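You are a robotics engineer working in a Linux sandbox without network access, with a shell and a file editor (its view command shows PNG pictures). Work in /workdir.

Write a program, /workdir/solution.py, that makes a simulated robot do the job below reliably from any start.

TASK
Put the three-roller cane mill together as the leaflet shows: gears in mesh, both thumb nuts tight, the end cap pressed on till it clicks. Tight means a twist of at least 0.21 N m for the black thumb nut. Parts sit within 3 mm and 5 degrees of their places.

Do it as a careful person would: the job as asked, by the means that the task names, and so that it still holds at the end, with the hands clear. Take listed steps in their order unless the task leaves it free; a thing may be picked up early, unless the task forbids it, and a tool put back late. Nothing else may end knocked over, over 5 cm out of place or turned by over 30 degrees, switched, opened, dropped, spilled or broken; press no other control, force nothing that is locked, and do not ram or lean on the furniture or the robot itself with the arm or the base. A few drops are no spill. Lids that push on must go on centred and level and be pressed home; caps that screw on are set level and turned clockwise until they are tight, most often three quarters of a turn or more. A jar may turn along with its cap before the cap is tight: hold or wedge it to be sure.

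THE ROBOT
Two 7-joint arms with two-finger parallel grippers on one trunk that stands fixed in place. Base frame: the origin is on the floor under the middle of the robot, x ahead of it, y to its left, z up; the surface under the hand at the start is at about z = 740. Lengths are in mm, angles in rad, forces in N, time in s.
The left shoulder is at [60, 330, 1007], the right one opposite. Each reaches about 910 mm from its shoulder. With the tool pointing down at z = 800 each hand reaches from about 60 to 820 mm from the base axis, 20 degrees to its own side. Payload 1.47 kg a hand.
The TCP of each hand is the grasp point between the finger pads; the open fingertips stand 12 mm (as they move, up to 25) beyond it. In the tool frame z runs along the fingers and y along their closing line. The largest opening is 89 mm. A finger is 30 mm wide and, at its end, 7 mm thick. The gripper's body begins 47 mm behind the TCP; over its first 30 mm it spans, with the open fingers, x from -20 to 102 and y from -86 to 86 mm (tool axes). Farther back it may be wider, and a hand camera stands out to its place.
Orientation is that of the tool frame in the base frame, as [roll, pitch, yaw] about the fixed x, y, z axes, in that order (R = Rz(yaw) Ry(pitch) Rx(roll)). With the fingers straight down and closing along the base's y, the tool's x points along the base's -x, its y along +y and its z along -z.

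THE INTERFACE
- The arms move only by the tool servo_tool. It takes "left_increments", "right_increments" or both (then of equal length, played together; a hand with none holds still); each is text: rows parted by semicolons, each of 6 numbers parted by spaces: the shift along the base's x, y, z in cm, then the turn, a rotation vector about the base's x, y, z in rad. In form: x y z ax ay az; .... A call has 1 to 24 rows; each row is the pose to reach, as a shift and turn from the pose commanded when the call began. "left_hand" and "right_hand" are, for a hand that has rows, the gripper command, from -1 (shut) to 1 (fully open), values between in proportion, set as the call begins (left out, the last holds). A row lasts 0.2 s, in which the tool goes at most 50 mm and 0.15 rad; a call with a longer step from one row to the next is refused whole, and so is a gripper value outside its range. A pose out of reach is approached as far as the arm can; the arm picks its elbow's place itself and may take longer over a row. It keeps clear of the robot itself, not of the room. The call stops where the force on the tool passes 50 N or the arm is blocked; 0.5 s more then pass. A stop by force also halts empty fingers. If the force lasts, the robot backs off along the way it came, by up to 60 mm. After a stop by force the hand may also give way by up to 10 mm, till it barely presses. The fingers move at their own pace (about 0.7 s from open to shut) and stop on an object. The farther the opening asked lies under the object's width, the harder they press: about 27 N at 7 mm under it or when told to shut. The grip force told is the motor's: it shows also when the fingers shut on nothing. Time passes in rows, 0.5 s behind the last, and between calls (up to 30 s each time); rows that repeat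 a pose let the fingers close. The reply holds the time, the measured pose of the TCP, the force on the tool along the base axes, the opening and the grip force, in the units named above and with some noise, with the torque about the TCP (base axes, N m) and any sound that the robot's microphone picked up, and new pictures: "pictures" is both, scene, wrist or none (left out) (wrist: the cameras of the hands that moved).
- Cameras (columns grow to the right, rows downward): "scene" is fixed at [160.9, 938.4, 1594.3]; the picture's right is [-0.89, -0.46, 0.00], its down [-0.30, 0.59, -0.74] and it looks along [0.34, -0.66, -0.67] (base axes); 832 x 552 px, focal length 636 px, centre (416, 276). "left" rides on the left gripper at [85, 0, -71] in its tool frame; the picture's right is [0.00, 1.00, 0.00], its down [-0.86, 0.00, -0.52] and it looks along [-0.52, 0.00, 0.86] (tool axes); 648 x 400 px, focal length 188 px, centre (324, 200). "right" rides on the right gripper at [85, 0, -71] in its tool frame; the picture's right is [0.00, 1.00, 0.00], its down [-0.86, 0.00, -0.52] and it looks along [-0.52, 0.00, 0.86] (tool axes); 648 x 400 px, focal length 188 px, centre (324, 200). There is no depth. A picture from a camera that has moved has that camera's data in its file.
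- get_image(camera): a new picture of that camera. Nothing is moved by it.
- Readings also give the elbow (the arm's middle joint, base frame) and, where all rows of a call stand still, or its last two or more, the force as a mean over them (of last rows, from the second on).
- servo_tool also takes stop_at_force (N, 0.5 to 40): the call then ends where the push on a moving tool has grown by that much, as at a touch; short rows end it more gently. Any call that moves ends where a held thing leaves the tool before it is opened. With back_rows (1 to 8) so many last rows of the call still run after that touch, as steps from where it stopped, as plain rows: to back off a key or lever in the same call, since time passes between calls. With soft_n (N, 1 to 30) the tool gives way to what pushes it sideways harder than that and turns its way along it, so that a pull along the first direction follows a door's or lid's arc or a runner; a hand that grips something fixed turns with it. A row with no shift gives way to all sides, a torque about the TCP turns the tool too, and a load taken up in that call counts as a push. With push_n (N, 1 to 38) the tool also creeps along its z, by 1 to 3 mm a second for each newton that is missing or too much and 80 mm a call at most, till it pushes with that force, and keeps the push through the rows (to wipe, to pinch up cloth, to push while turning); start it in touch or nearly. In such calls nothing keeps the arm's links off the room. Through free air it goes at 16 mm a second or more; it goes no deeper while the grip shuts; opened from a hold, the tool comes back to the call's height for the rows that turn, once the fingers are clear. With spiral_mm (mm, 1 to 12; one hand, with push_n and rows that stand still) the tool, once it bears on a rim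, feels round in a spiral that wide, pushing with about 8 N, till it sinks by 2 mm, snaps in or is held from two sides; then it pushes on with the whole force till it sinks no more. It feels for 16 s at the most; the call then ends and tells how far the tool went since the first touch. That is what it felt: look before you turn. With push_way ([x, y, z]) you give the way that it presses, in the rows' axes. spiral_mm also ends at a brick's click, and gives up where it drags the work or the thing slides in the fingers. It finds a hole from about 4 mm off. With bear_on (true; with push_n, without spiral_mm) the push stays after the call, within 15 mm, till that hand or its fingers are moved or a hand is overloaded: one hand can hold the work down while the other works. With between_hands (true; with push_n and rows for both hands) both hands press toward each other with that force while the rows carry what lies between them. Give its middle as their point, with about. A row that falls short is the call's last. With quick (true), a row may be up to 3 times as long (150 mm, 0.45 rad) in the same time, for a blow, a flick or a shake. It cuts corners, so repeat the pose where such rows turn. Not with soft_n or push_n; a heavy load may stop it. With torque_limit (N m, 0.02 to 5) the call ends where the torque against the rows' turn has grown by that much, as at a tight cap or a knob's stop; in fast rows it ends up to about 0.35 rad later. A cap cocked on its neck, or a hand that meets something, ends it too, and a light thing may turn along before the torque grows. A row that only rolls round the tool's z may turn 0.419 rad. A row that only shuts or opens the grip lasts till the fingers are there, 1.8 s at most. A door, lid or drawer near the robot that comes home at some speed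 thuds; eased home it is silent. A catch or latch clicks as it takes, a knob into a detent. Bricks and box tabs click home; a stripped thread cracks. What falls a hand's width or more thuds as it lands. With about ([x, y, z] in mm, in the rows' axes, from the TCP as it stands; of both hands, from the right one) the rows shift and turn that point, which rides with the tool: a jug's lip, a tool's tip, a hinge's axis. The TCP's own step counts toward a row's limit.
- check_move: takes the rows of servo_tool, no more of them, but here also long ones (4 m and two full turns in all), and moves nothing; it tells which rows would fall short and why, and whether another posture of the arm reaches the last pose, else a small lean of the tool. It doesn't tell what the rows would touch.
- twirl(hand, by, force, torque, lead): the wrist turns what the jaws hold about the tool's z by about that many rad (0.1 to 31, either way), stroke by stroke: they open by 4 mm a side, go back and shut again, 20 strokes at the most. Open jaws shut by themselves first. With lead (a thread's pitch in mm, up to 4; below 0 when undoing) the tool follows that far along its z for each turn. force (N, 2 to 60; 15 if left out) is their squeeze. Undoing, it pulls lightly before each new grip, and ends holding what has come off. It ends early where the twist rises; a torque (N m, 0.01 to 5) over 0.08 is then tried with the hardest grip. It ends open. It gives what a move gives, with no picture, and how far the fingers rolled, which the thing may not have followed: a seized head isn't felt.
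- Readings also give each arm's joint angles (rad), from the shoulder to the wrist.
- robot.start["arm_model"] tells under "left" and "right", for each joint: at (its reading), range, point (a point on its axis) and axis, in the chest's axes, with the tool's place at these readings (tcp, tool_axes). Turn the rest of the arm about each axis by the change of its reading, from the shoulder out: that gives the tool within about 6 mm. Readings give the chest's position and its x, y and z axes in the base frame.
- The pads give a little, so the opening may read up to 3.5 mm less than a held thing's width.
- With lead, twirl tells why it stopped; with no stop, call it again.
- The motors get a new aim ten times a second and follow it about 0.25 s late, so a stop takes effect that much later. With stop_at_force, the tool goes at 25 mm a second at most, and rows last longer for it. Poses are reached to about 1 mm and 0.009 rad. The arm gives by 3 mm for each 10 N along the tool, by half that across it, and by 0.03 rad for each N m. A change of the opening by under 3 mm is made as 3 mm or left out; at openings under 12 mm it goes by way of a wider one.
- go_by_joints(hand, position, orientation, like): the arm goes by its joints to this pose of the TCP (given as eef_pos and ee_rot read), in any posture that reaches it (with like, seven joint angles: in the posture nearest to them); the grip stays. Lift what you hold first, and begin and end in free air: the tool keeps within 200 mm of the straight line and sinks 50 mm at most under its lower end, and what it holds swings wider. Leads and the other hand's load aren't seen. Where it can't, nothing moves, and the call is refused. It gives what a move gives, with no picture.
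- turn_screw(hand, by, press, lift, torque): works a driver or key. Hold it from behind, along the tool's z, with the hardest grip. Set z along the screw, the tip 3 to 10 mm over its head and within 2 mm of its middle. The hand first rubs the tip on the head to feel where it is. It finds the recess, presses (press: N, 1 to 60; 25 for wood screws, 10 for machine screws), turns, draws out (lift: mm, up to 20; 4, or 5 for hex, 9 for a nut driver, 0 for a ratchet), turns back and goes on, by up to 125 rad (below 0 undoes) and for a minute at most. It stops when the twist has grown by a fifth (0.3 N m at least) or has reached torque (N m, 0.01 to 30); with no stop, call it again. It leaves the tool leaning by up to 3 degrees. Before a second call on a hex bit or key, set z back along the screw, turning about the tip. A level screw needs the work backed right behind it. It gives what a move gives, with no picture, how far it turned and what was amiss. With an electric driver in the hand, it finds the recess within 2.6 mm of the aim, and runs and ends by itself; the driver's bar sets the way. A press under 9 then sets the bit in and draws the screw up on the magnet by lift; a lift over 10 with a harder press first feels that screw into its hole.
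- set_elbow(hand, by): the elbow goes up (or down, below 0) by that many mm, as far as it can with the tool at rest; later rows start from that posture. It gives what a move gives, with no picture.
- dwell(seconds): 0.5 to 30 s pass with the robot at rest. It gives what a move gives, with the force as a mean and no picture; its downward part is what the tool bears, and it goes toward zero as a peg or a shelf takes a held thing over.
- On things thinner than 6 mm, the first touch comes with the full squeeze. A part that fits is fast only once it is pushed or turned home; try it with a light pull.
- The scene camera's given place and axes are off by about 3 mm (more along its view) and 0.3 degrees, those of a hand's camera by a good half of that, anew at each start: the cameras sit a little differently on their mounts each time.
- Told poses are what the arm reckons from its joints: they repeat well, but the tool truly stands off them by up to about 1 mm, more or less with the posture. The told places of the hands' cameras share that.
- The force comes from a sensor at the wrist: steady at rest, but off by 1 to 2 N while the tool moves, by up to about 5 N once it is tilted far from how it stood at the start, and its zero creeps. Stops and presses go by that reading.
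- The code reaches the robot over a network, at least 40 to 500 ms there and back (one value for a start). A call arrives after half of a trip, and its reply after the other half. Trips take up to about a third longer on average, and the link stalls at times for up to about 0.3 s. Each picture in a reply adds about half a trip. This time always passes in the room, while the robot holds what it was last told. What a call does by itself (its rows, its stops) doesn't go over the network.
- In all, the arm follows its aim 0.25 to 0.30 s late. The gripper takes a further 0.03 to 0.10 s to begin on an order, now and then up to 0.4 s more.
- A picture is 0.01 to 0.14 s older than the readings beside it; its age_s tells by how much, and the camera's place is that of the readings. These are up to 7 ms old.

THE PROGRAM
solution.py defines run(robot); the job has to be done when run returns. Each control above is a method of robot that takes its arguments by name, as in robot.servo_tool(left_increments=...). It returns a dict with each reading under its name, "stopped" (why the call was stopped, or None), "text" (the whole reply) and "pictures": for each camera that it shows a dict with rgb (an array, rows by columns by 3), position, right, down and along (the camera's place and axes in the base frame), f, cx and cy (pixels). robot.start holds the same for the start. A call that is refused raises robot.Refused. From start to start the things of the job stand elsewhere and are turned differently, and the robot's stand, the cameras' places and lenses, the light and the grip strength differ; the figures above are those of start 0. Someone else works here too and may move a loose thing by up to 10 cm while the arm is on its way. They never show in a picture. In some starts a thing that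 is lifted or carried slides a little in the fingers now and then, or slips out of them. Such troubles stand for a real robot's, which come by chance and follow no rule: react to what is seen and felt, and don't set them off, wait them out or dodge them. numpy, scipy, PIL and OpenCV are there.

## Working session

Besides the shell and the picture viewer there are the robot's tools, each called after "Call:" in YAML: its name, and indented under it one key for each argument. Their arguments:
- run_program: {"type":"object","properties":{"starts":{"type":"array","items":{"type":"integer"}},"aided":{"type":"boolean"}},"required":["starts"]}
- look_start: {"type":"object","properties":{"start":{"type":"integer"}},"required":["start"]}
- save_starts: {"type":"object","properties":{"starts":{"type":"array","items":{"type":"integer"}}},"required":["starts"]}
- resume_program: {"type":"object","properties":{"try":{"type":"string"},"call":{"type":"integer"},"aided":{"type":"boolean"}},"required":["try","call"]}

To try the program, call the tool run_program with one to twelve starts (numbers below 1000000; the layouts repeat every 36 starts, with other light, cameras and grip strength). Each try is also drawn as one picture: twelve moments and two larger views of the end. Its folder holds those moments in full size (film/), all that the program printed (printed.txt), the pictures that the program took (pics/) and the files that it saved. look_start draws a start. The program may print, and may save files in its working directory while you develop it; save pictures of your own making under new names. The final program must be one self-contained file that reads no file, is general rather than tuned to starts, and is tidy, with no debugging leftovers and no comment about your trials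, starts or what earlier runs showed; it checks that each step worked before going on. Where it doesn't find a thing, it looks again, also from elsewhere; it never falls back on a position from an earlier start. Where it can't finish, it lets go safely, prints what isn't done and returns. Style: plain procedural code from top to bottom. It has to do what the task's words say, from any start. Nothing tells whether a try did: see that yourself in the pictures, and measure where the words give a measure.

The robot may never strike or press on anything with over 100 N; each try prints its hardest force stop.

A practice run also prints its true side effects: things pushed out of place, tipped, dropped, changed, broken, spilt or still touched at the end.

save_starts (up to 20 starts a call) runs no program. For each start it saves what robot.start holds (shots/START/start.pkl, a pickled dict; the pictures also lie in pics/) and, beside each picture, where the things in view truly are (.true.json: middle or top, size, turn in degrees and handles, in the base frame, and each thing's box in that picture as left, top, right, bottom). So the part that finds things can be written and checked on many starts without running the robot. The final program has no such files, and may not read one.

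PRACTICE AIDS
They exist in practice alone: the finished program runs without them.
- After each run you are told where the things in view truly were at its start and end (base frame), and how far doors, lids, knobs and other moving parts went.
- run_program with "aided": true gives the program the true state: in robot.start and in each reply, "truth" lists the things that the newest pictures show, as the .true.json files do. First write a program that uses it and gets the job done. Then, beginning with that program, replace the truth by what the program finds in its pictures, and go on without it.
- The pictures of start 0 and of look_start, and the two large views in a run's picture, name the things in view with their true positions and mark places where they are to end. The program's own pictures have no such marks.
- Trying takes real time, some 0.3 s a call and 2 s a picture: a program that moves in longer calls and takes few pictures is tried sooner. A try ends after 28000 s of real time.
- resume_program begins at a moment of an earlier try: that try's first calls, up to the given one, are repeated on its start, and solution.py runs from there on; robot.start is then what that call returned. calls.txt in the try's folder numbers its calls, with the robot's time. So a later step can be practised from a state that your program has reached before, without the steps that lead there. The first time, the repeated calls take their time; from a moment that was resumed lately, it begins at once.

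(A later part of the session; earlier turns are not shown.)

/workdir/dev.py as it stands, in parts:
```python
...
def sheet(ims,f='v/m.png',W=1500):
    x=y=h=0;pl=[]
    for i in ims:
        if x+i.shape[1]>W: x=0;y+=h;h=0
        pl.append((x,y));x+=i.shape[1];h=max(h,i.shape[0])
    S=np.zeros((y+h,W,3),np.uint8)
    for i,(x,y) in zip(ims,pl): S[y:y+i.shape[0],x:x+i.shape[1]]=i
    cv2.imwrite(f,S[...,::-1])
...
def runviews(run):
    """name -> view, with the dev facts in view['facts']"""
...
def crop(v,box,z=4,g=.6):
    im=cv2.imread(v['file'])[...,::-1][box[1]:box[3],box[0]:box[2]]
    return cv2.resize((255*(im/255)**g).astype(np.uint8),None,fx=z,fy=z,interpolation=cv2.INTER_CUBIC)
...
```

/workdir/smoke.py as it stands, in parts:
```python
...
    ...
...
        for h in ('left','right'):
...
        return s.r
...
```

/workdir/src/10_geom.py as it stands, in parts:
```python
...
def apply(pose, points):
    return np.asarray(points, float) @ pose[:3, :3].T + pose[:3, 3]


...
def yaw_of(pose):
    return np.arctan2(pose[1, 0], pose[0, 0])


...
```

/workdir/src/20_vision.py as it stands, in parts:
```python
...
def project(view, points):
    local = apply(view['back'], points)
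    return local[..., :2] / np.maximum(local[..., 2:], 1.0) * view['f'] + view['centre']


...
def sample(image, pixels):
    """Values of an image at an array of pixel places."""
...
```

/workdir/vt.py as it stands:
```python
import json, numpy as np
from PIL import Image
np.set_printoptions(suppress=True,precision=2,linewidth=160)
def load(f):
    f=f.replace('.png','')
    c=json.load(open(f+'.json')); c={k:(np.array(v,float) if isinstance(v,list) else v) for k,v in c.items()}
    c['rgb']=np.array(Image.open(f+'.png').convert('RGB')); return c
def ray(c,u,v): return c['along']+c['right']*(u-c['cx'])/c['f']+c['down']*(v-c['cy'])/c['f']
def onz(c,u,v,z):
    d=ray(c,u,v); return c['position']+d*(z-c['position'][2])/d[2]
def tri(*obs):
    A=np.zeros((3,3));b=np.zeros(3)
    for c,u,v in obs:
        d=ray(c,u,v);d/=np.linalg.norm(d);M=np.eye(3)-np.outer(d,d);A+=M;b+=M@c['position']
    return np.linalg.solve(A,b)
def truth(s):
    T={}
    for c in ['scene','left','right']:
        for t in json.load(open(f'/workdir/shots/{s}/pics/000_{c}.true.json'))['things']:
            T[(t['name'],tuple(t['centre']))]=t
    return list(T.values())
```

View /workdir/v/m.png

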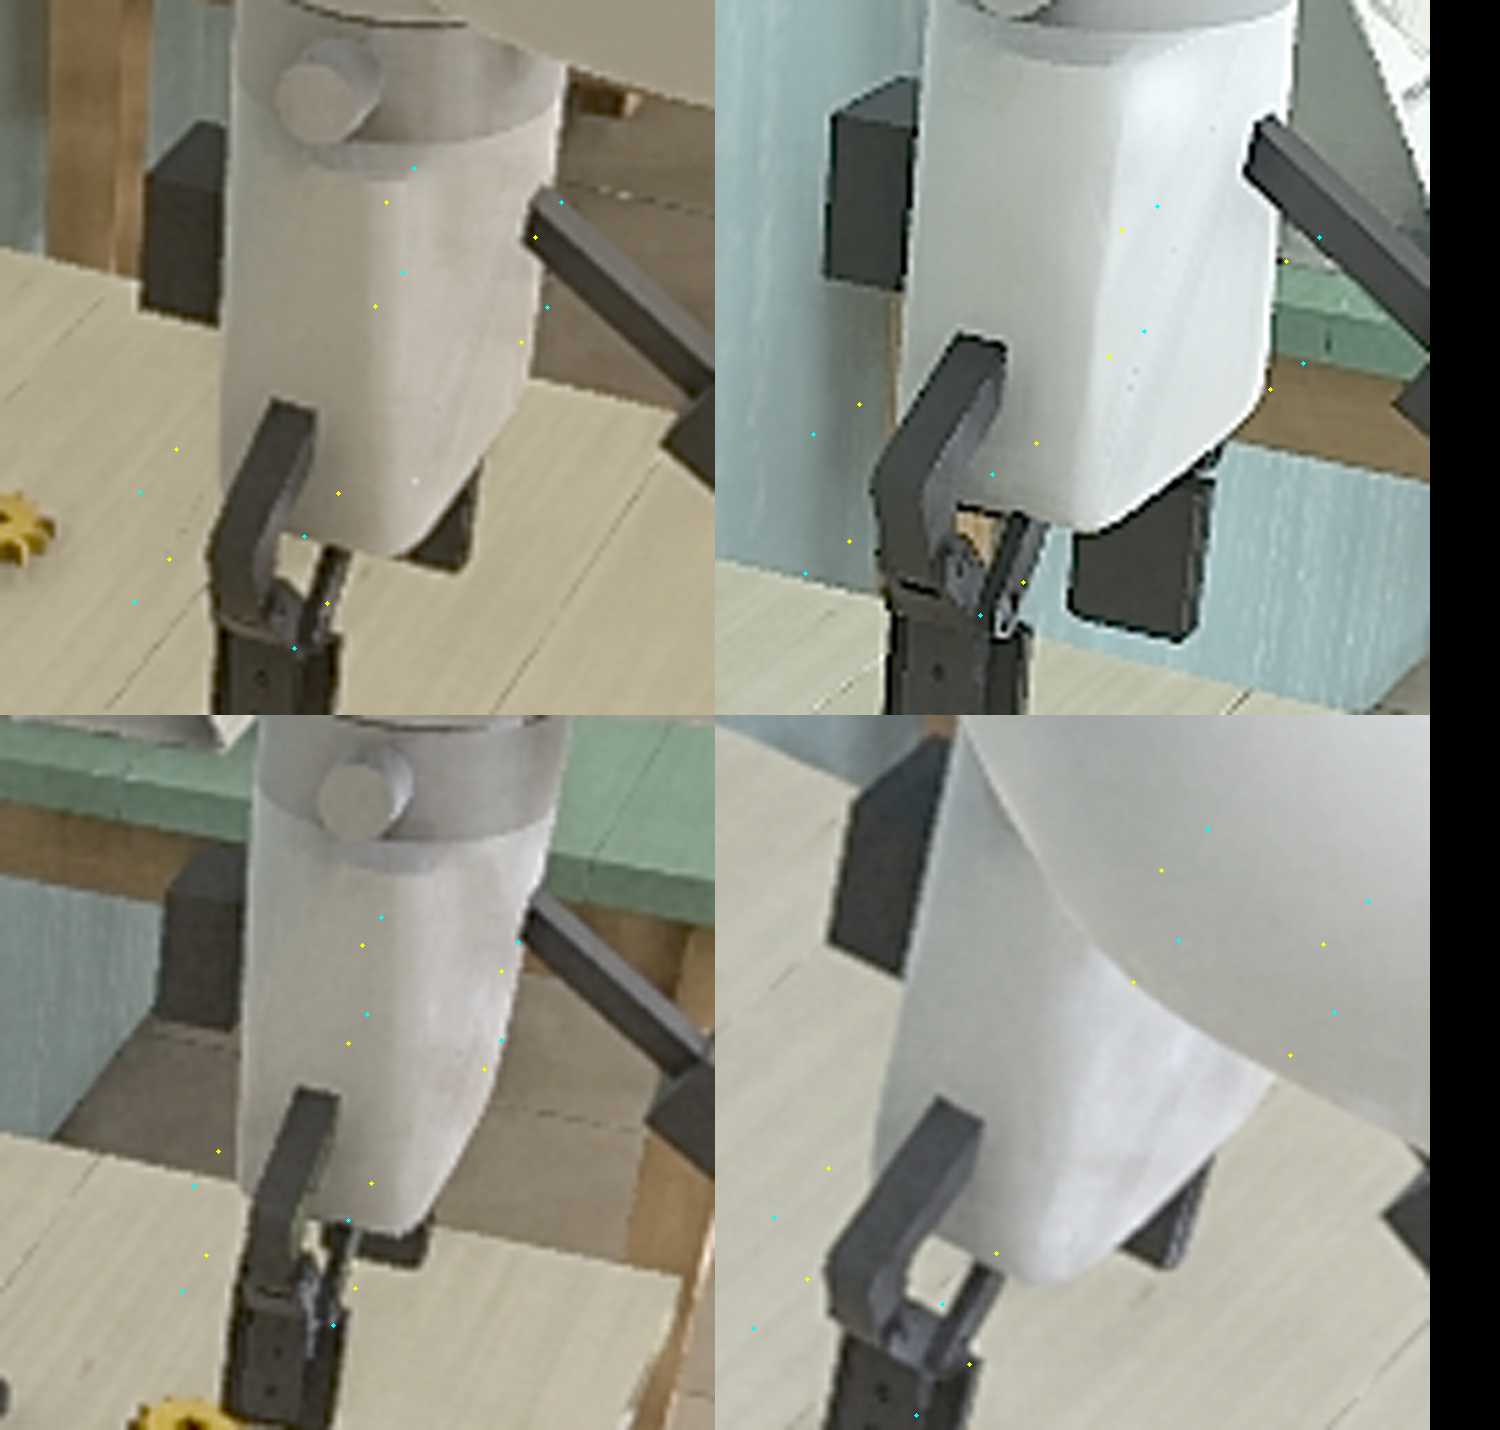

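```bash
cd /workdir; cat > solution.py <<'E'
import numpy as np
def run(robot):
    r=robot.start
    def mv(d,n=4,**k):
        return robot.servo_tool(left_increments='; '.join('%.3f %.3f %.3f 0 0 0'%tuple(np.array(d)*(i+1)/n/10) for i in range(n)),**k)
    def goto(p,r):
        for _ in range(2):
            r=mv(np.array(p)-r['left_eef_pos'],5)
        return r
    base=np.array([540,318,785.])
    for dx,dy in ((0,0),(-3,0),(0,-15),(0,15),(0,35),(0,-45),(0,-90)):
        r=goto(base+[dx,dy,0],r)
        r=robot.dwell(seconds=0.5); f0,t0=np.array(r['left_force']),np.array(r['left_torque'])
        r=mv([0,0,-24],24,stop_at_force=8); st=r['stopped']
        r=mv([0,0,-2],2) if st else r
        r=robot.dwell(seconds=0.5)
        F,T=np.array(r['left_force'])-f0,np.array(r['left_torque'])-t0
        print(dx,dy,r['left_eef_pos'],bool(st),F.round(1),T.round(3),'arm',(1000*np.cross(F,T)/max(F@F,1e-6)).round())
        r=mv([0,0,22],4)
E
```

```text
(no output)
```

Call:
resume_program:
  try: "022_start29"
  call: 111
  aided: true

```text
start 29: the program ran to its end; ended at 382 s after 48 calls; force stops 0; side effects: none; picture: runs/023_start29/film.png
truly, at the start (base frame, mm): red mill bed middle [631.0, 216.0, 798.0], turned -89.0 degrees; pale short roller middle [625.0, 655.0, 799.0], turned 86.0 degrees; brass bush middle [770.0, 228.0, 751.0], turned -9.0 degrees; yellow gear middle [557.0, -191.0, 746.0], turned 161.0 degrees; dark long roller middle [770.0, 446.0, 810.0], turned -160.0 degrees; brass bush middle [520.0, 613.0, 751.0], turned -156.0 degrees; yellow gear middle [709.0, -77.0, 746.0], turned 6.0 degrees; pale short roller middle [594.0, 531.0, 799.0], turned 141.0 degrees; brass bush middle [822.0, 572.0, 751.0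], turned 150.0 degrees; yellow gear middle [761.0, -196.0, 746.0], turned 102.0 degrees; aluminium pillar middle [447.0, 316.0, 777.0], turned 121.0 degrees; aluminium pillar middle [454.0, 550.0, 777.0], turned 61.0 degrees; red bridge plate middle [540.0, 288.0, 747.0], turned -90.0 degrees; mill crank middle [555.0, 28.0, 767.0], turned 8.0 degrees; black thumb nut middle [736.0, 90.0, 747.0], turned -31.0 degrees; black thumb nut middle [652.0, -177.0, 747.0], turned 1.0 degrees
truly, at the end (base frame, mm): red mill bed middle [631.0, 216.0, 798.0], turned -89.0 degrees; pale short roller middle [632.0, 168.0, 815.0], turned 27.0 degrees; brass bush middle [770.0, 228.0, 751.0], turned -9.0 degrees; yellow gear middle [557.0, -191.0, 746.0], turned 161.0 degrees; dark long roller middle [631.0, 216.0, 826.0], turned 170.0 degrees; brass bush middle [520.0, 613.0, 751.0], turned -156.0 degrees; yellow gear middle [709.0, -77.0, 746.0], turned 6.0 degrees; pale short roller middle [630.0, 264.0, 815.0], turned 114.0 degrees; brass bush middle [822.0, 572.0, 751.0], turned 150.0 degrees; yellow gear middle [761.0, -196.0, 746.0], turned 102.0 degrees; aluminium pillar middle [630.0, 335.0, 797.0], turned 107.0 degrees; aluminium pillar middle [633.0, 98.0, 797.0], turned 2.0 degrees; red bridge plate middle [540.0, 288.0, 747.0], turned -90.0 degrees; mill crank middle [555.0, 28.0, 767.0], turned 8.0 degrees; black thumb nut middle [736.0, 90.0, 747.0], turned -31.0 degrees; black thumb nut middle [652.0, -177.0, 747.0], turned 1.0 degrees
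0 0 [540.5, 318.1, 768.0] True [-0.2  1.   3.7] [-0.02 -0.14  0.02] arm [37. -5.  3.]
-3 0 [537.2, 317.6, 762.3] False [-1.6  0.1  4.4] [ 0.03 -0.01  0.  ] arm [2. 6. 1.]
0 -15 [540.5, 303.3, 768.0] True [-2.   0.2  5.1] [ 0.02 -0.33  0.01] arm [56.  4. 22.]
0 15 [540.7, 333.3, 768.3] True [-0.8 -0.4  3.9] [-0.01 -0.11  0.  ] arm [27. -2.  5.]
0 35 [540.1, 352.9, 768.0] True [-1.3  0.3  5. ] [-0.03 -0.28  0.  ] arm [52. -6. 14.]
0 -45 [542.1, 272.7, 784.5] True [ 0.1 -2.4 -1.3] [ 0.16  0.06 -0.16] arm [ 62. -26.  52.]
0 -90 [540.8, 227.9, 780.1] True [-2.9  0.7  4.2] [-0.09 -0.48  0.01] arm [ 76. -13.  55.]
```

```bash
cd /workdir; python - <<'E'
import json
for t in json.load(open('shots/29/pics/000_scene.true.json'))['things'][:4]:
    print(t)
E
cat > t.py <<'E'
from dev import *
V=runviews('022_start29')
sheet([crop(V[111],(130,0,520,400),1.8),crop(V[109],(130,0,520,400),1.8)])
E
./py t.py
```

```text
{'name': 'red mill bed', 'centre': [631.0, 216.0, 798.0], 'size': [280.0, 100.0, 116.0], 'yaw': -89.0, 'tilt': 0, 'foot_top_z': [740.0, 856.0], 'box': [344, 212, 450, 349]}
{'name': 'pale short roller', 'centre': [625.0, 655.0, 799.0], 'size': [46.0, 46.0, 119.0], 'yaw': 86.0, 'tilt': 0, 'foot_top_z': [740.0, 859.0], 'box': [249, 433, 290, 494]}
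{'name': 'brass bush', 'centre': [770.0, 228.0, 751.0], 'size': [32.0, 32.0, 22.0], 'yaw': -9.0, 'tilt': 0, 'foot_top_z': [740.0, 762.0], 'box': [327, 264, 344, 281]}
{'name': 'yellow gear', 'centre': [557.0, -191.0, 746.0], 'size': [55.0, 55.0, 12.0], 'yaw': 161.0, 'tilt': 0, 'foot_top_z': [740.0, 752.0], 'box': [490, 186, 513, 202]}
```

View /workdir/v/m.png

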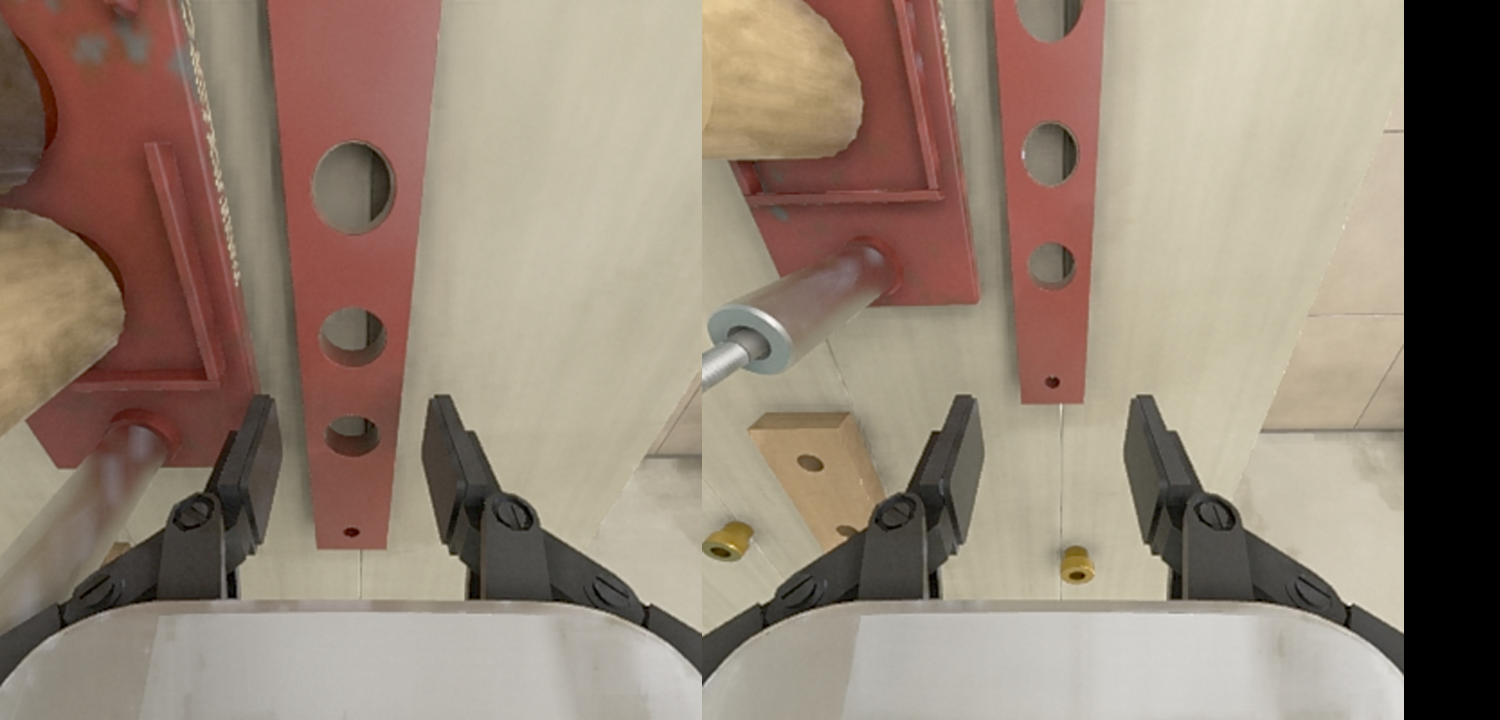

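```bash
cd /workdir; cat > solution.py <<'E'
import numpy as np
def run(robot):
    r=robot.start
    def mv(d,n=4,**k):
        return robot.servo_tool(left_increments='; '.join('%.3f %.3f %.3f 0 0 0'%tuple(np.array(d)*(i+1)/n/10) for i in range(n)),**k)
    def goto(p,r):
        for _ in range(2):
            r=mv(np.array(p)-r['left_eef_pos'],5)
        return r
    r=goto([540,318,890],r)
    for d in (33,35,37,39,41,43,46,50,54,58,62,66,70,74):
        r=goto([625.5-d,334.3,888],r)
        r=robot.dwell(seconds=0.5); f0,t0=np.array(r['left_force']),np.array(r['left_torque'])
        for k in range(3):
            r=mv([0,0,-38],19,stop_at_force=4); st=r['stopped']
            if st: break
        F,T=np.array(r['left_force'])-f0,np.array(r['left_torque'])-t0
        print(d,r['left_eef_pos'],bool(st),'z_tool of stud top',round(r['left_eef_pos'][2]-856,1),F.round(1),T.round(3))
        r=mv([-3,0,888-r['left_eef_pos'][2]],6)
E
```

```text
(no output)
```

Call:
resume_program:
  try: "022_start29"
  call: 111
  aided: true

```text
start 29: the program ran to its end; ended at 485 s after 83 calls; force stops 0; side effects: none; picture: runs/024_start29/film.png
truly, at the start (base frame, mm): red mill bed middle [631.0, 216.0, 798.0], turned -89.0 degrees; pale short roller middle [625.0, 655.0, 799.0], turned 86.0 degrees; brass bush middle [770.0, 228.0, 751.0], turned -9.0 degrees; yellow gear middle [557.0, -191.0, 746.0], turned 161.0 degrees; dark long roller middle [770.0, 446.0, 810.0], turned -160.0 degrees; brass bush middle [520.0, 613.0, 751.0], turned -156.0 degrees; yellow gear middle [709.0, -77.0, 746.0], turned 6.0 degrees; pale short roller middle [594.0, 531.0, 799.0], turned 141.0 degrees; brass bush middle [822.0, 572.0, 751.0], turned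 150.0 degrees; yellow gear middle [761.0, -196.0, 746.0], turned 102.0 degrees; aluminium pillar middle [447.0, 316.0, 777.0], turned 121.0 degrees; aluminium pillar middle [454.0, 550.0, 777.0], turned 61.0 degrees; red bridge plate middle [540.0, 288.0, 747.0], turned -90.0 degrees; mill crank middle [555.0, 28.0, 767.0], turned 8.0 degrees; black thumb nut middle [736.0, 90.0, 747.0], turned -31.0 degrees; black thumb nut middle [652.0, -177.0, 747.0], turned 1.0 degrees
truly, at the end (base frame, mm): red mill bed middle [631.0, 216.0, 798.0], turned -89.0 degrees; pale short roller middle [632.0, 168.0, 815.0], turned 27.0 degrees; brass bush middle [770.0, 228.0, 751.0], turned -9.0 degrees; yellow gear middle [557.0, -191.0, 746.0], turned 161.0 degrees; dark long roller middle [631.0, 216.0, 826.0], turned 170.0 degrees; brass bush middle [520.0, 613.0, 751.0], turned -156.0 degrees; yellow gear middle [709.0, -77.0, 746.0], turned 6.0 degrees; pale short roller middle [630.0, 265.0, 815.0], turned 112.0 degrees; brass bush middle [822.0, 572.0, 751.0], turned 150.0 degrees; yellow gear middle [761.0, -196.0, 746.0], turned 102.0 degrees; aluminium pillar middle [630.0, 335.0, 797.0], turned 107.0 degrees; aluminium pillar middle [633.0, 98.0, 797.0], turned 2.0 degrees; red bridge plate middle [540.0, 288.0, 747.0], turned -90.0 degrees; mill crank middle [555.0, 28.0, 767.0], turned 8.0 degrees; black thumb nut middle [736.0, 90.0, 747.0], turned -31.0 degrees; black thumb nut middle [652.0, -177.0, 747.0], turned 1.0 degrees
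33 [592.1, 333.6, 876.2] True z_tool of stud top 20.2 [-1.1  0.1 -0.3] [-0.04  0.02  0.  ]
35 [591.0, 333.6, 870.2] True z_tool of stud top 14.2 [-0.5 -0.2  0.2] [ 0.04 -0.03  0.  ]
37 [588.8, 333.9, 870.3] True z_tool of stud top 14.3 [0.  0.3 1.2] [-0.04 -0.04  0.  ]
39 [587.4, 334.7, 870.3] True z_tool of stud top 14.3 [0.4 0.2 0.6] [-0.04  0.    0.  ]
41 [584.7, 334.6, 869.2] True z_tool of stud top 13.2 [ 0.1 -0.2  0.3] [ 0.03  0.02 -0.01]
43 [583.2, 334.4, 848.2] True z_tool of stud top -7.8 [-0.2  0.2  0.4] [-0.04  0.    0.  ]
46 [580.5, 333.9, 848.0] True z_tool of stud top -8.0 [-0.3  0.   1. ] [ 0.01 -0.06  0.  ]
50 [576.2, 334.6, 828.3] True z_tool of stud top -27.7 [-0.8  0.2  0.4] [-0.04 -0.07  0.01]
54 [571.2, 334.0, 822.3] True z_tool of stud top -33.7 [-1.   0.   1.1] [ 0.01 -0.02  0.01]
58 [567.4, 333.6, 819.7] True z_tool of stud top -36.3 [-1.2 -0.3  0.4] [ 0.05 -0.06  0.01]
62 [563.2, 334.5, 815.7] True z_tool of stud top -40.3 [-1.6 -0.1  0.7] [ 0.02 -0.13  0.  ]
66 [559.7, 334.8, 812.6] True z_tool of stud top -43.4 [-1.3 -0.1  0.5] [ 0.02 -0.08  0.01]
70 [555.6, 334.2, 809.0] True z_tool of stud top -47.0 [-1.4 -0.2  1. ] [ 0.02 -0.13  0.01]
74 [551.1, 333.8, 802.5] True z_tool of stud top -53.5 [-0.6  0.1 -0.2] [-0.03 -0.02  0.  ]
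```

```bash
cd /workdir; cat tplan.py; cat smoke.py; cat resume.py; cat sub.py; nproc
```

```text
from dev import *
KIND['wooden roller holder']='rack'
def layout(s):
    st=setup(s); NOW['reading']=st; THINGS.clear()
    for t in true_things(s):
        k=t['kind']; p=t['pose']
        if p is None: 
            sh=SHAPES[k]; p=frame(t['centre'],UP*(t['yaw']+np.pi/2))@frame(turn=LYING)@frame(-sh['middle'])
        THINGS.append(dict(kind=k,pose=p))
    V=[hand_view(h,st['pictures'][h],st) for h in HANDS]
    for k in SHAPES:
        if lacking(k): find(k,V)
    NOW['table']=table_extent(); bed=the_bed(); bed['pose']=nearest(alike(bed['pose'],np.pi),upright(0,0,0,-np.pi/2))
def dry(s):
    out=[]
    for step in STEPS:
        for _ in range(8):
            if not open_seats(step): break
            wanted=dict(open_seats(step)[::-1]); cost,thing=np.inf,None
            for one in sorted(loose(), key=lambda t: quarter_turns(t['pose'])):
                plan = choose_hold(one, wanted[one['kind']], limit=cost) if one['kind'] in wanted else (np.inf,)
                if plan[0] < cost: cost, hand, hold, thing = *plan, one
            c=[t for t in loose() if t['kind'] in wanted]
            if thing is None and c and _<3:
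                o=in_the_way(c[0],wanted[c[0]['kind']])
                if o:
                    _,h,ho=choose_hold(o,None); forget(o); o['pose']=best_spot(h,ho,o['kind'],height_map())[1]; THINGS.append(o); out.append('CLEAR %s for %s'%(o['kind'],c[0]['kind'])); continue
                t0=time.time(); by=best_slide(c[0]); out.append('SLIDE %s %s %.0fs'%(c[0]['kind'],fmt(by),time.time()-t0))
                if by is not None: c[0]['pose']=shifted(c[0]['pose'],by); continue
            if thing is None:
                k,x=list(wanted.items())[0]; out.append('NO-%s%d'%(k,x)); c=[t for t in loose() if t['kind']==k]
                if c: forget(c[0])
                seat=seats_for(k,x)[0]
            else:
                k=thing['kind']; x=wanted[k]; forget(thing); c,seat=best_seat(hand,hold,k,x,height_map())
                if c==np.inf:
                    p=best_spot(hand,hold,k,height_map())[1]; THINGS.append(dict(kind=k,pose=p)); out.append('(%s %s %.0f)'%(k,hand[0],cost))
                    if _==7: out.append('LOOP')
                    continue
                if cost>5: out.append('%s %s %.0f'%(k,hand[0],cost))
            THINGS.append(dict(kind=k,pose=seat,seat=inv(the_bed()['pose'])@seat))
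    return out
if __name__=='__main__':
  for s in map(int,sys.argv[1:]):
    t0=time.time(); layout(s); miss_=[k for k in SHAPES if lacking(k)]; b=the_bed()['pose']
    far=max(norm((apply(b,[x,0,0])-ARMS[builder()]['shoulder'])[:2]) for x in STUDS)
    print(s,fmt(b)[:14],'%.0f'%np.degrees(yaw_of(b)),builder()[0],'far %.0f'%far,'unseen',miss_,' '.join(dry(s)),'%.0fs'%(time.time()-t0),flush=True)
# runs solution.py against a mock robot that moves exactly and shows the survey pictures of an earlier run
import os,sys,pickle,runpy,glob,numpy as np,cv2,shutil
os.environ['OMP_NUM_THREADS']='1'
from scipy.spatial.transform import Rotation as R
from vt import load
class Robot:
    class Refused(Exception): pass
    def __init__(s):
        s.start=pickle.load(open('/workdir/shots/11/start.pkl','rb')); s.r={k:v for k,v in s.start.items() if k!='pictures'}|{'text':'','stopped':None}; s.n=0
        s.pics=[p for p in sorted(glob.glob('/workdir/runs/019_start11/pics/*.png'),key=lambda p:int(p.split('/')[-1].split('_')[0])) if '/000_' not in p and 'scene' not in p][:4]
    def servo_tool(s,**a):
        s.r=dict(s.r,stopped='touch' if 'stop_at_force' in a and a['stop_at_force']<5.5 else None)
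        for h in ('left','right'):
            if h+'_increments' in a:
                row=np.array(a[h+'_increments'].split(';')[-1].split(),float)
                s.r[h+'_eef_pos']=list(np.array(s.r[h+'_eef_pos'])+10*row[:3]); s.r[h+'_ee_rot']=list((R.from_rotvec(row[3:])*R.from_euler('xyz',s.r[h+'_ee_rot'])).as_euler('xyz'))
            if h+'_hand' in a: s.r[h+'_opening']=(a[h+'_hand']+1)*44.4
        return s.r
    def get_image(s,camera):
        s.n+=1
        return {'pictures':{camera:load(s.pics[s.n-1]) if s.n<=4 else s.start['pictures'][camera]}}
    def go_by_joints(s,**a): return s.r
shutil.rmtree('/tmp/smoke',ignore_errors=True); os.makedirs('/tmp/smoke'); os.chdir('/tmp/smoke')
src=open('/workdir/solution.py').read().replace('PATIENCE = 16','PATIENCE = 2'); g={}
exec(compile(src,'solution.py','exec'),g); g['run'](Robot())
# resume.py RUN:CALL ... [extra.py]: builds a solution.py that goes on from saved states
import sys,base64,zlib,glob,os,subprocess
B=[]
for a in sys.argv[1:]:
    if ':' in a:
        r,c=a.split(':'); B.append(base64.b64encode(zlib.compress(open(f'runs/{r}/state_{int(c):03d}.pkl','rb').read())).decode())
t=f'''
FORCE_UPSET = {'upset' in sys.argv}
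def restore(robot):
    import base64, zlib
    S = [_pickle.loads(zlib.decompress(base64.b64decode(b))) for b in {B!r}]
    eye = {{h: np.array(robot.start['pictures'][h]['position']) for h in robot.start.get('pictures', {{}}) if h in HANDS}}
    def off(s):
        if 'left_eef_pos' in robot.start: return sum(norm(np.array(s[3][h + '_eef_pos']) - robot.start[h + '_eef_pos']) for h in HANDS)
        return sum(norm((tool_pose(s[3], h) @ s[1][h]['mount'])[:3, 3] - eye[h]) for h in eye)
    k = int(np.argmin([off(s) for s in S])); a, b, c, r = S[k][:4]
    NOW['missed'] = []; THINGS[:] = a; ARMS.update(b); NOW.update(robot=robot, reading=r, calls=c, mode=k); NOW['table'] = table_extent(); NOW.update(S[k][4] if len(S[k]) > 4 else {{}})
    for h in HANDS:
        ARMS[h]['calibrated'] = True
        if 'mount error' in ARMS[h]: ARMS[h]['mount'] = ARMS[h]['mount'] @ ARMS[h].pop('mount error')
    NOW['missed'] = []; NOW.setdefault('faults', []); NOW.setdefault('surveys', 1); NOW['upset'] = NOW.get('upset', False) or FORCE_UPSET
    for t in fitted(): t['seat'][2, 3] = SEAT_HEIGHTS[t['kind']]
def run(robot):
    restore(robot)
    assemble([])
    finish()
'''
for a in sys.argv[1:]:
    if a.endswith('.py'): t+=open(a).read()
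    if a.isdigit(): t+=f"NOW['upto'] = {a}\n"
open('/tmp/extra.py','w').write(t); subprocess.run(['./build.sh','dev','/tmp/extra.py'])
def sub(f,a,b):
    import glob
    f=glob.glob(f'/workdir/src/{f}*')[0]
    s=open(f).read(); assert s.count(a)==1,(f,a,s.count(a)); open(f,'w').write(s.replace(a,b))
def between(f, a, b, new):
    import glob
    p=glob.glob(f'/workdir/src/{f}*')[0]; s=open(p).read()
    assert s.count(a)>=1,(f,a)
    i=s.index(a); j=s.index(b,i) if b else len(s)
    open(p,'w').write(s[:i]+new+s[j:])
2
```

```bash
cd /workdir; ./lg 022_start1 'WIND' 150 | tail -8; ./lg 022_start14 'WIND' 150 | tail -8; for s in 1 14 20 29 34 3 5 7; do ./lg 022_start$s 'TWIRL' 420 | tail -1; done
```

```text
 924.1 #308 WIND 19 0 [-0.02,0.02,0.0] [-3.0,-0.9,0.4]
 934.8 #312 WIND 20 0 [-0.06,0.17,-0.03] [0.2,-0.6,0.4]
 945.1 #316 WIND 21 0 [-0.08,0.04,-0.02] [-2.1,0.4,0.5]
 955.4 #320 WIND 22 0 [0.19,0.0,0.04] [-3.8,-2.0,0.6]
 965.6 #324 WIND 23 0 [0.16,0.0,0.0] [-2.2,-0.8,0.3]
 976.5 #328 WIND 24 0 [-0.01,-0.04,0.12] [-1.3,-2.8,0.0]
 986.2 #332 WIND 25 1 [-0.14,-0.17,-0.39] [-2.0,0.3,0.7]
 992.9 #336 WIND 26 2 [-0.15,-0.24,-0.28] [-1.7,-1.0,2.0]
 958.4 #341 WIND 19 0 [0.01,-0.15,-0.02] [1.3,-1.1,0.2]
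 968.7 #345 WIND 20 0 [0.07,-0.16,0.01] [3.1,-0.5,0.0]
 978.5 #349 WIND 21 0 [0.08,-0.17,-0.06] [-0.1,-1.1,0.4]
 988.3 #353 WIND 22 0 [-0.01,-0.16,-0.02] [2.4,-0.6,0.1]
 998.6 #357 WIND 23 0 [0.07,-0.16,-0.06] [0.1,-1.3,0.0]
1008.9 #361 WIND 24 0 [0.01,-0.12,0.19] [0.6,-1.2,0.2]
1016.6 #365 WIND 25 1 [0.05,0.03,-0.22] [2.0,0.0,-0.4]
1022.1 #369 WIND 26 2 [-0.11,-0.01,-0.24] [2.8,0.3,-0.2]
 671.6 #211 TWIRL <498.8 66.2 874.5|179.9 0.6 -25.4> 46.70 the twist at the wrist rose to the torque asked for fingers rolled: 1.92 | strokes: 3
 724.6 #244 TWIRL <581.1 246.0 875.5|-179.6 0.5 -105.2> 46.80 the twist at the wrist rose to the torque asked for fingers rolled: 2.321 | strokes: 3
1051.3 #309 TWIRL <539.6 322.0 875.0|179.0 -1.0 26.1> 46.10 the twist at the wrist rose to the torque asked for fingers rolled: 4.067 | strokes: 4
1553.7 #464 TWIRL <629.3 334.2 875.0|-179.9 0.1 -76.9> 47.20 the twist at the wrist rose to the torque asked for fingers rolled: 1.885 | strokes: 3
 864.7 #228 TWIRL <529.0 364.6 877.6|-179.5 -0.1 24.6> 47.30 the twist at the wrist rose to the torque asked for fingers rolled: 4.067 | strokes: 4
 793.1 #225 TWIRL <529.6 220.3 875.4|-179.5 0.2 -101.2> 47.20 the twist at the wrist rose to the torque asked for fingers rolled: 2.321 | strokes: 3
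 861.5 #246 TWIRL <557.2 240.2 873.3|179.7 0.6 -35.5> 46.00 the twist at the wrist rose to the torque asked for fingers rolled: 3.578 | strokes: 4
 833.0 #226 TWIRL <541.2 414.9 874.2|-179.5 -0.2 -42.9> 46.80 the twist at the wrist rose to the torque asked for fingers rolled: 2.321 | strokes: 3
```

```bash
cd /workdir; ./lg 022_start3 'STEP (gear|crank|cap)|square|SEATED (gear|crank|cap)|LOWER (gear|crank)|held.*gear' 170
```

```text
 801.5 #230 square pale roller 48.00 24.87 [0.29,-0.0,-0.01] 0.52 [0.41]
 801.5 #230 STEP gear 48 cost 0.20 left 0.00 <554.5 -115.1 740.0|0.0 0.0 39.7>
 813.6 #237 held fresh gear change [0.26,0.06,-0.07] [-0.1,0.37,-0.23] share 0.78 edges 0.53
 826.5 #241 held  gear change [0.09,0.0,-0.19] [-0.13,0.24,-0.06] share 0.75 edges 0.48
 826.5 #241 square pale roller 48.00 20.65 [0.52,-1.02,0.02] 0.36 [0.29]
 828.9 #243 held  gear change [0.08,-0.02,-0.12] [-0.22,0.17,-0.23] share 0.76 edges 0.49
 828.9 #243 square pale roller 48.00 25.65 [0.38,0.39,0.01] 0.35 [0.37]
 833.5 #245 LOWER gear [-0.13,-0.08,-3.06]
 837.5 #248 LOWER gear [0.15,-0.35,0.45]
 839.9 #251 SEATED gear [-0.08,-0.02,-0.39] 0.09 like 0.70
 844.2 #253 square pale roller -48.00 -17.50 [0.61,-0.03,0.0] 0.47 [0.38]
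 844.2 #253 STEP gear -48 cost 0.39 left 0.00 <662.8 68.1 740.0|0.0 0.0 36.3>
 854.9 #260 held fresh gear change [-1.14,-0.01,-0.11] [0.02,0.42,-0.36] share 0.69 edges 0.48
 861.3 #263 held  gear change [0.17,-0.01,-0.3] [-0.0,0.32,0.03] share 0.68 edges 0.43
 861.3 #263 square pale roller -48.00 -17.36 [0.32,-0.03,0.01] 0.47 [0.33]
 863.8 #265 held  gear change [0.16,0.01,-0.27] [0.02,0.23,0.03] share 0.70 edges 0.45
 863.8 #265 square pale roller -48.00 -19.84 [-0.05,-0.01,-0.0] 0.45 [0.33]
 868.2 #267 LOWER gear [0.14,0.56,-3.36]
 872.9 #270 LOWER gear [0.16,-0.07,1.14]
 875.3 #273 SEATED gear [0.23,0.16,1.18] 0.16 like 0.66
 878.6 #275 square dark roller -0.00 -24.80 [-0.54,1.54,-0.02] 0.34 [0.34]
 878.6 #275 STEP gear 0 cost 1.24 right 0.00 <684.7 -333.2 739.9|0.0 0.0 -20.3>
 895.5 #283 held fresh gear change [0.45,-0.09,0.04] [-0.04,0.14,0.0] share 0.76 edges 0.56
 906.7 #287 held  gear change [-0.05,0.05,0.02] [-0.02,0.11,-0.11] share 0.77 edges 0.52
 906.7 #287 square dark roller -0.00 -31.66 [-0.0,1.07,-0.01] 0.41 [0.29]
 909.2 #289 held  gear change [-0.05,0.02,0.04] [-0.05,0.07,0.03] share 0.78 edges 0.53
 909.2 #289 square dark roller -0.00 -29.17 [-0.5,0.42,0.0] 0.35 [0.26]
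 913.9 #291 LOWER gear [0.46,0.0,6.29]
 924.9 #296 LOWER gear [-0.45,-0.04,-0.71]
 928.1 #299 SEATED gear [-0.08,0.03,0.68] 0.41 like 0.67
 928.1 #299 STEP crank 0 cost 3.76 left 0.00 <475.9 -78.4 741.3|0.0 4.9 175.5>
 960.0 #313 square dark roller -0.00 -3.90 [0.08,0.5,0.01] 0.40 [0.35]
 962.3 #315 square dark roller -0.00 5.08 [-0.11,1.1,0.02] 0.47 [0.36]
 967.5 #317 LOWER crank [0.5,-0.03,-2.64]
 971.4 #320 LOWER crank [0.0,-0.11,1.13]
 973.9 #323 SEATED crank [0.35,-0.1,4.22] 0.21 like 0.44
 973.9 #323 STEP cap 0 cost 1.03 right 0.00 <648.6 -122.7 740.1|0.0 0.0 0.0>
1003.4 #335 square dark roller -0.00 -37.88 [0.47,-1.7,-0.01] 0.37 [0.54]
1005.9 #337 square dark roller -0.00 23.51 [0.46,-1.18,-0.01] 0.43 [0.53]
1021.1 #345 SEATED cap [-0.1,0.27,0.57] -0.00 like 0.73
```

```bash
cd /workdir; ./lr 022_start3 289 323 200 'travel|mill'; cat runs/022_start3/printed.txt | tail -5; cat > t.py <<'E'
from dev import *
V=runviews('022_start3')
ims=[]
for k in (251,273,275,299,323,345):
    v=V[k]; bed=[t for t in v['facts']['things'] if t['kind']=='bed'][0]['pose']
    X,Y=np.meshgrid(np.arange(-90,90,.25),np.arange(40,-40,-.25))
    im=sample(v['image'],project(v,apply(bed,np.dstack([X,Y,X*0+129]))))
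    ims.append((255*(np.clip(im,0,255)/255)**.7).astype(np.uint8))
    T=v['facts']['truth']; T=T['things'] if isinstance(T,dict) else T
    print(k,[(t['name'][:9],t['centre'],round(t['yaw']-np.degrees(yaw_of(bed)),1)) for t in T if t['centre'][2]>800 and ('gear' in t['name'] or 'roller' in t['name'] or 'crank' in t['name'])])
sheet(ims)
E
./py t.py
```

```text
 909.2 #289 held  gear change [-0.05,0.02,0.04] [-0.05,0.07,0.03] share 0.78 edges 0.53
 909.2 #289 square dark roller -0.00 -29.17 [-0.5,0.42,0.0] 0.35 [0.26]
 911.0 #290 R 2 <531.2 103.1 922.8|179.9 -0.1 61.0> err [-0.11,-0.15,0.14] F [-0.4,0.0,-1.1] op 54.70 23.70  
 913.9 #291 R 13 <531.7 103.2 906.4|179.9 -0.1 61.0> err [0.39,-0.05,9.29] F [-0.4,-1.3,-0.1] op 54.70 23.80 TOUCH11
 913.9 #291 LOWER gear [0.46,0.0,6.29]
 915.3 #292 R 4 <532.1 103.1 906.1|179.9 -0.0 61.0> err [0.4,-0.1,-0.3] F [-1.6,-3.3,7.6] op 54.70 23.30  
 915.3 #292 PUSH [0.84,-0.14,5.99]
 921.1 #293 R 4 <531.0 102.8 878.5|179.7 -2.6 60.4> err [-1.1,-0.3,-27.6] F [-0.5,-0.5,0.5] op 54.70 23.40 STOP4 it sank and bears again,or is held from two sides; the commanded pose is now the measur
 921.1 #293 SPIRAL [0.3,0.42,-21.61]
 922.8 #294 R 5 <532.3 103.7 881.2|179.9 0.2 94.8> err [0.94,-0.08,-0.3] F [-0.2,-1.8,-1.6] op 54.70 23.90  
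 923.6 #295 R 1 <531.0 103.7 881.7|-180.0 -0.0 91.5> err [-0.39,-0.08,0.2] F [1.2,-1.7,-1.4] op 54.70 23.70  
 924.9 #296 R 3 <530.9 103.7 878.4|179.9 -0.0 91.5> err [-0.49,-0.08,2.29] F [-0.3,-1.4,3.1] op 54.70 24.00  
 924.9 #296 LOWER gear [-0.45,-0.04,-0.71]
 926.9 #297 R 2 <531.0 103.7 878.4|-180.0 -0.0 91.5> err [0.1,0.0,0.0] F [-0.2,-0.1,0.3] op 69.10 0.10  
 928.1 #298 R 3 <530.9 104.2 926.1|-180.0 -0.0 91.5> err [-0.1,0.5,-2.3] F [-0.2,-0.2,0.1] op 69.10 0.10  
 928.1 #299 SEATED gear [-0.08,0.03,0.68] 0.41 like 0.67
 928.1 #299 STEP crank 0 cost 3.76 left 0.00 <475.9 -78.4 741.3|0.0 4.9 175.5>
 936.0 #301 R 29 <460.3 -519.9 1067.0|179.7 -0.0 -25.7> err [0.2,0.0,0.0] F [0.0,0.1,0.4] op 69.10 0.00  
 943.6 #303 L 29 <366.4 -69.1 858.5|-179.9 -5.0 -4.4> err [-0.37,-0.34,0.1] F [0.2,0.6,0.3] op 30.40 0.10  
 943.6 #304 view 1 crank <477.2 -78.8 742.3|0.0 5.1 175.3> [1.21,-0.39,1.03] like 0.67 0.66
 946.2 #305 L 6 <444.1 -74.8 817.8|179.8 -5.2 -4.7> err [0.29,1.24,-0.78] F [0.2,0.8,-0.2] op 30.40 0.10  
 946.2 #306 view 2 crank <477.2 -78.4 742.1|0.0 5.1 175.4> [0.01,0.39,-0.16] like 0.54 0.42
 950.0 #307 L 14 <444.3 -76.5 768.5|-179.8 -4.9 -4.8> err [0.48,-0.79,0.07] F [-0.2,0.5,0.2] op 30.40 0.00  
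 951.0 #308 L 2 <443.9 -75.2 769.0|179.8 -5.0 -4.3> err [0.08,0.51,0.57] F [0.6,0.6,0.6] op 16.00 24.00  
 951.0 #309 held fresh crank change [0.46,0.08,0.12] [0.0,0.23,0.21] share 0.71 edges 0.59
 952.4 #310 L 3 <443.6 -75.2 781.1|179.8 -5.3 -4.3> err [-0.3,0.0,0.1] F [-0.2,0.6,-2.1] op 16.00 22.90  
 960.0 #312 L 29 <531.9 19.9 927.5|180.0 0.6 91.1> err [-0.59,0.19,-0.19] F [0.0,0.3,-1.8] op 16.00 23.40  
 960.0 #313 held  crank change [0.04,0.04,-0.4] [0.06,0.27,0.16] share 0.68 edges 0.61
 960.0 #313 square dark roller -0.00 -3.90 [0.08,0.5,0.01] 0.40 [0.35]
 962.3 #314 L 5 <529.2 71.7 940.1|179.7 0.4 86.3> err [-0.17,-0.7,-0.18] F [0.0,0.6,-1.9] op 16.00 23.30  
 962.3 #315 held  crank change [-0.1,0.07,0.06] [0.15,-0.01,0.14] share 0.71 edges 0.63
 962.3 #315 square dark roller -0.00 5.08 [-0.11,1.1,0.02] 0.47 [0.36]
 964.3 #316 L 3 <534.2 73.0 928.7|179.9 0.4 94.8> err [0.36,0.03,-0.13] F [0.2,0.4,-1.7] op 16.00 23.20  
 967.5 #317 L 13 <534.4 72.9 904.5|180.0 0.2 95.2> err [0.56,-0.07,0.32] F [0.2,0.2,-1.9] op 16.00 23.60  
 967.5 #317 LOWER crank [0.5,-0.03,-2.64]
 968.5 #318 L 2 <530.3 72.9 907.3|-179.8 0.4 87.5> err [-0.09,0.05,0.12] F [0.2,0.3,-1.8] op 16.00 23.40  
 969.3 #319 L 1 <531.5 72.9 906.7|179.9 0.2 91.1> err [-0.72,0.07,-0.48] F [-0.2,0.6,-1.6] op 16.00 23.10  
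 971.4 #320 L 6 <532.2 72.7 899.3|179.9 0.3 91.1> err [-0.02,-0.13,4.12] F [-0.2,0.3,-2.1] op 16.00 23.80 TOUCH6
 971.4 #320 LOWER crank [0.0,-0.11,1.13]
 972.6 #321 L 2 <532.2 72.6 899.3|179.9 0.3 91.1> err [0.0,-0.1,0.0] F [-0.1,0.9,0.1] op 30.40 0.00  
 973.9 #322 L 3 <532.0 73.0 949.6|179.9 0.4 91.1> err [-0.2,0.4,0.3] F [-0.3,0.1,-0.3] op 30.40 0.10  
 973.9 #323 SEATED crank [0.35,-0.1,4.22] 0.21 like 0.44
 973.9 #323 STEP cap 0 cost 1.03 right 0.00 <648.6 -122.7 740.1|0.0 0.0 0.0>
The mill is together.
251 [('pale shor', [532.0, 55.0, 815.0], np.float64(-108.9)), ('dark long', [532.0, 103.0, 826.0], np.float64(65.1)), ('yellow ge', [531.0, 150.0, 863.0], np.float64(-74.9)), ('pale shor', [531.0, 151.0, 815.0], np.float64(-254.9))]
273 [('pale shor', [532.0, 55.0, 815.0], np.float64(-75.0)), ('yellow ge', [532.0, 55.0, 863.0], np.float64(-165.0)), ('dark long', [532.0, 103.0, 826.0], np.float64(65.0)), ('yellow ge', [531.0, 150.0, 863.0], np.float64(-75.0)), ('pale shor', [531.0, 151.0, 815.0], np.float64(-255.0))]
275 [('pale shor', [532.0, 55.0, 815.0], np.float64(-75.0)), ('yellow ge', [532.0, 55.0, 863.0], np.float64(-165.0)), ('dark long', [532.0, 103.0, 826.0], np.float64(65.0)), ('yellow ge', [531.0, 150.0, 863.0], np.float64(-75.0)), ('pale shor', [531.0, 151.0, 815.0], np.float64(-255.0))]
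299 [('pale shor', [533.0, 55.0, 816.0], np.float64(-102.2)), ('yellow ge', [533.0, 55.0, 863.0], np.float64(-195.2)), ('dark long', [532.0, 103.0, 826.0], np.float64(-270.2)), ('yellow ge', [530.0, 151.0, 863.0], np.float64(-103.2)), ('pale shor', [530.0, 151.0, 816.0], np.float64(80.8)), ('yellow ge', [531.0, 103.0, 863.0], np.float64(-90.2))]
323 [('pale shor', [533.0, 55.0, 816.0], np.float64(-102.1)), ('yellow ge', [533.0, 55.0, 863.0], np.float64(-195.1)), ('dark long', [532.0, 102.0, 826.0], np.float64(-270.1)), ('yellow ge', [530.0, 151.0, 863.0], np.float64(-103.1)), ('pale shor', [530.0, 151.0, 816.0], np.float64(80.9)), ('yellow ge', [531.0, 102.0, 863.0], np.float64(-90.1)), ('mill cran', [534.0, 42.0, 897.0], np.float64(-180.1))]
345 [('pale shor', [533.0, 55.0, 816.0], np.float64(-102.1)), ('yellow ge', [533.0, 55.0, 863.0], np.float64(-195.1)), ('dark long', [532.0, 103.0, 827.0], np.float64(-270.1)), ('yellow ge', [530.0, 151.0, 863.0], np.float64(-102.1)), ('pale shor', [530.0, 151.0, 816.0], np.float64(80.9)), ('yellow ge', [532.0, 103.0, 863.0], np.float64(-90.1)), ('mill cran', [534.0, 44.0, 897.0], np.float64(-180.1))]
```

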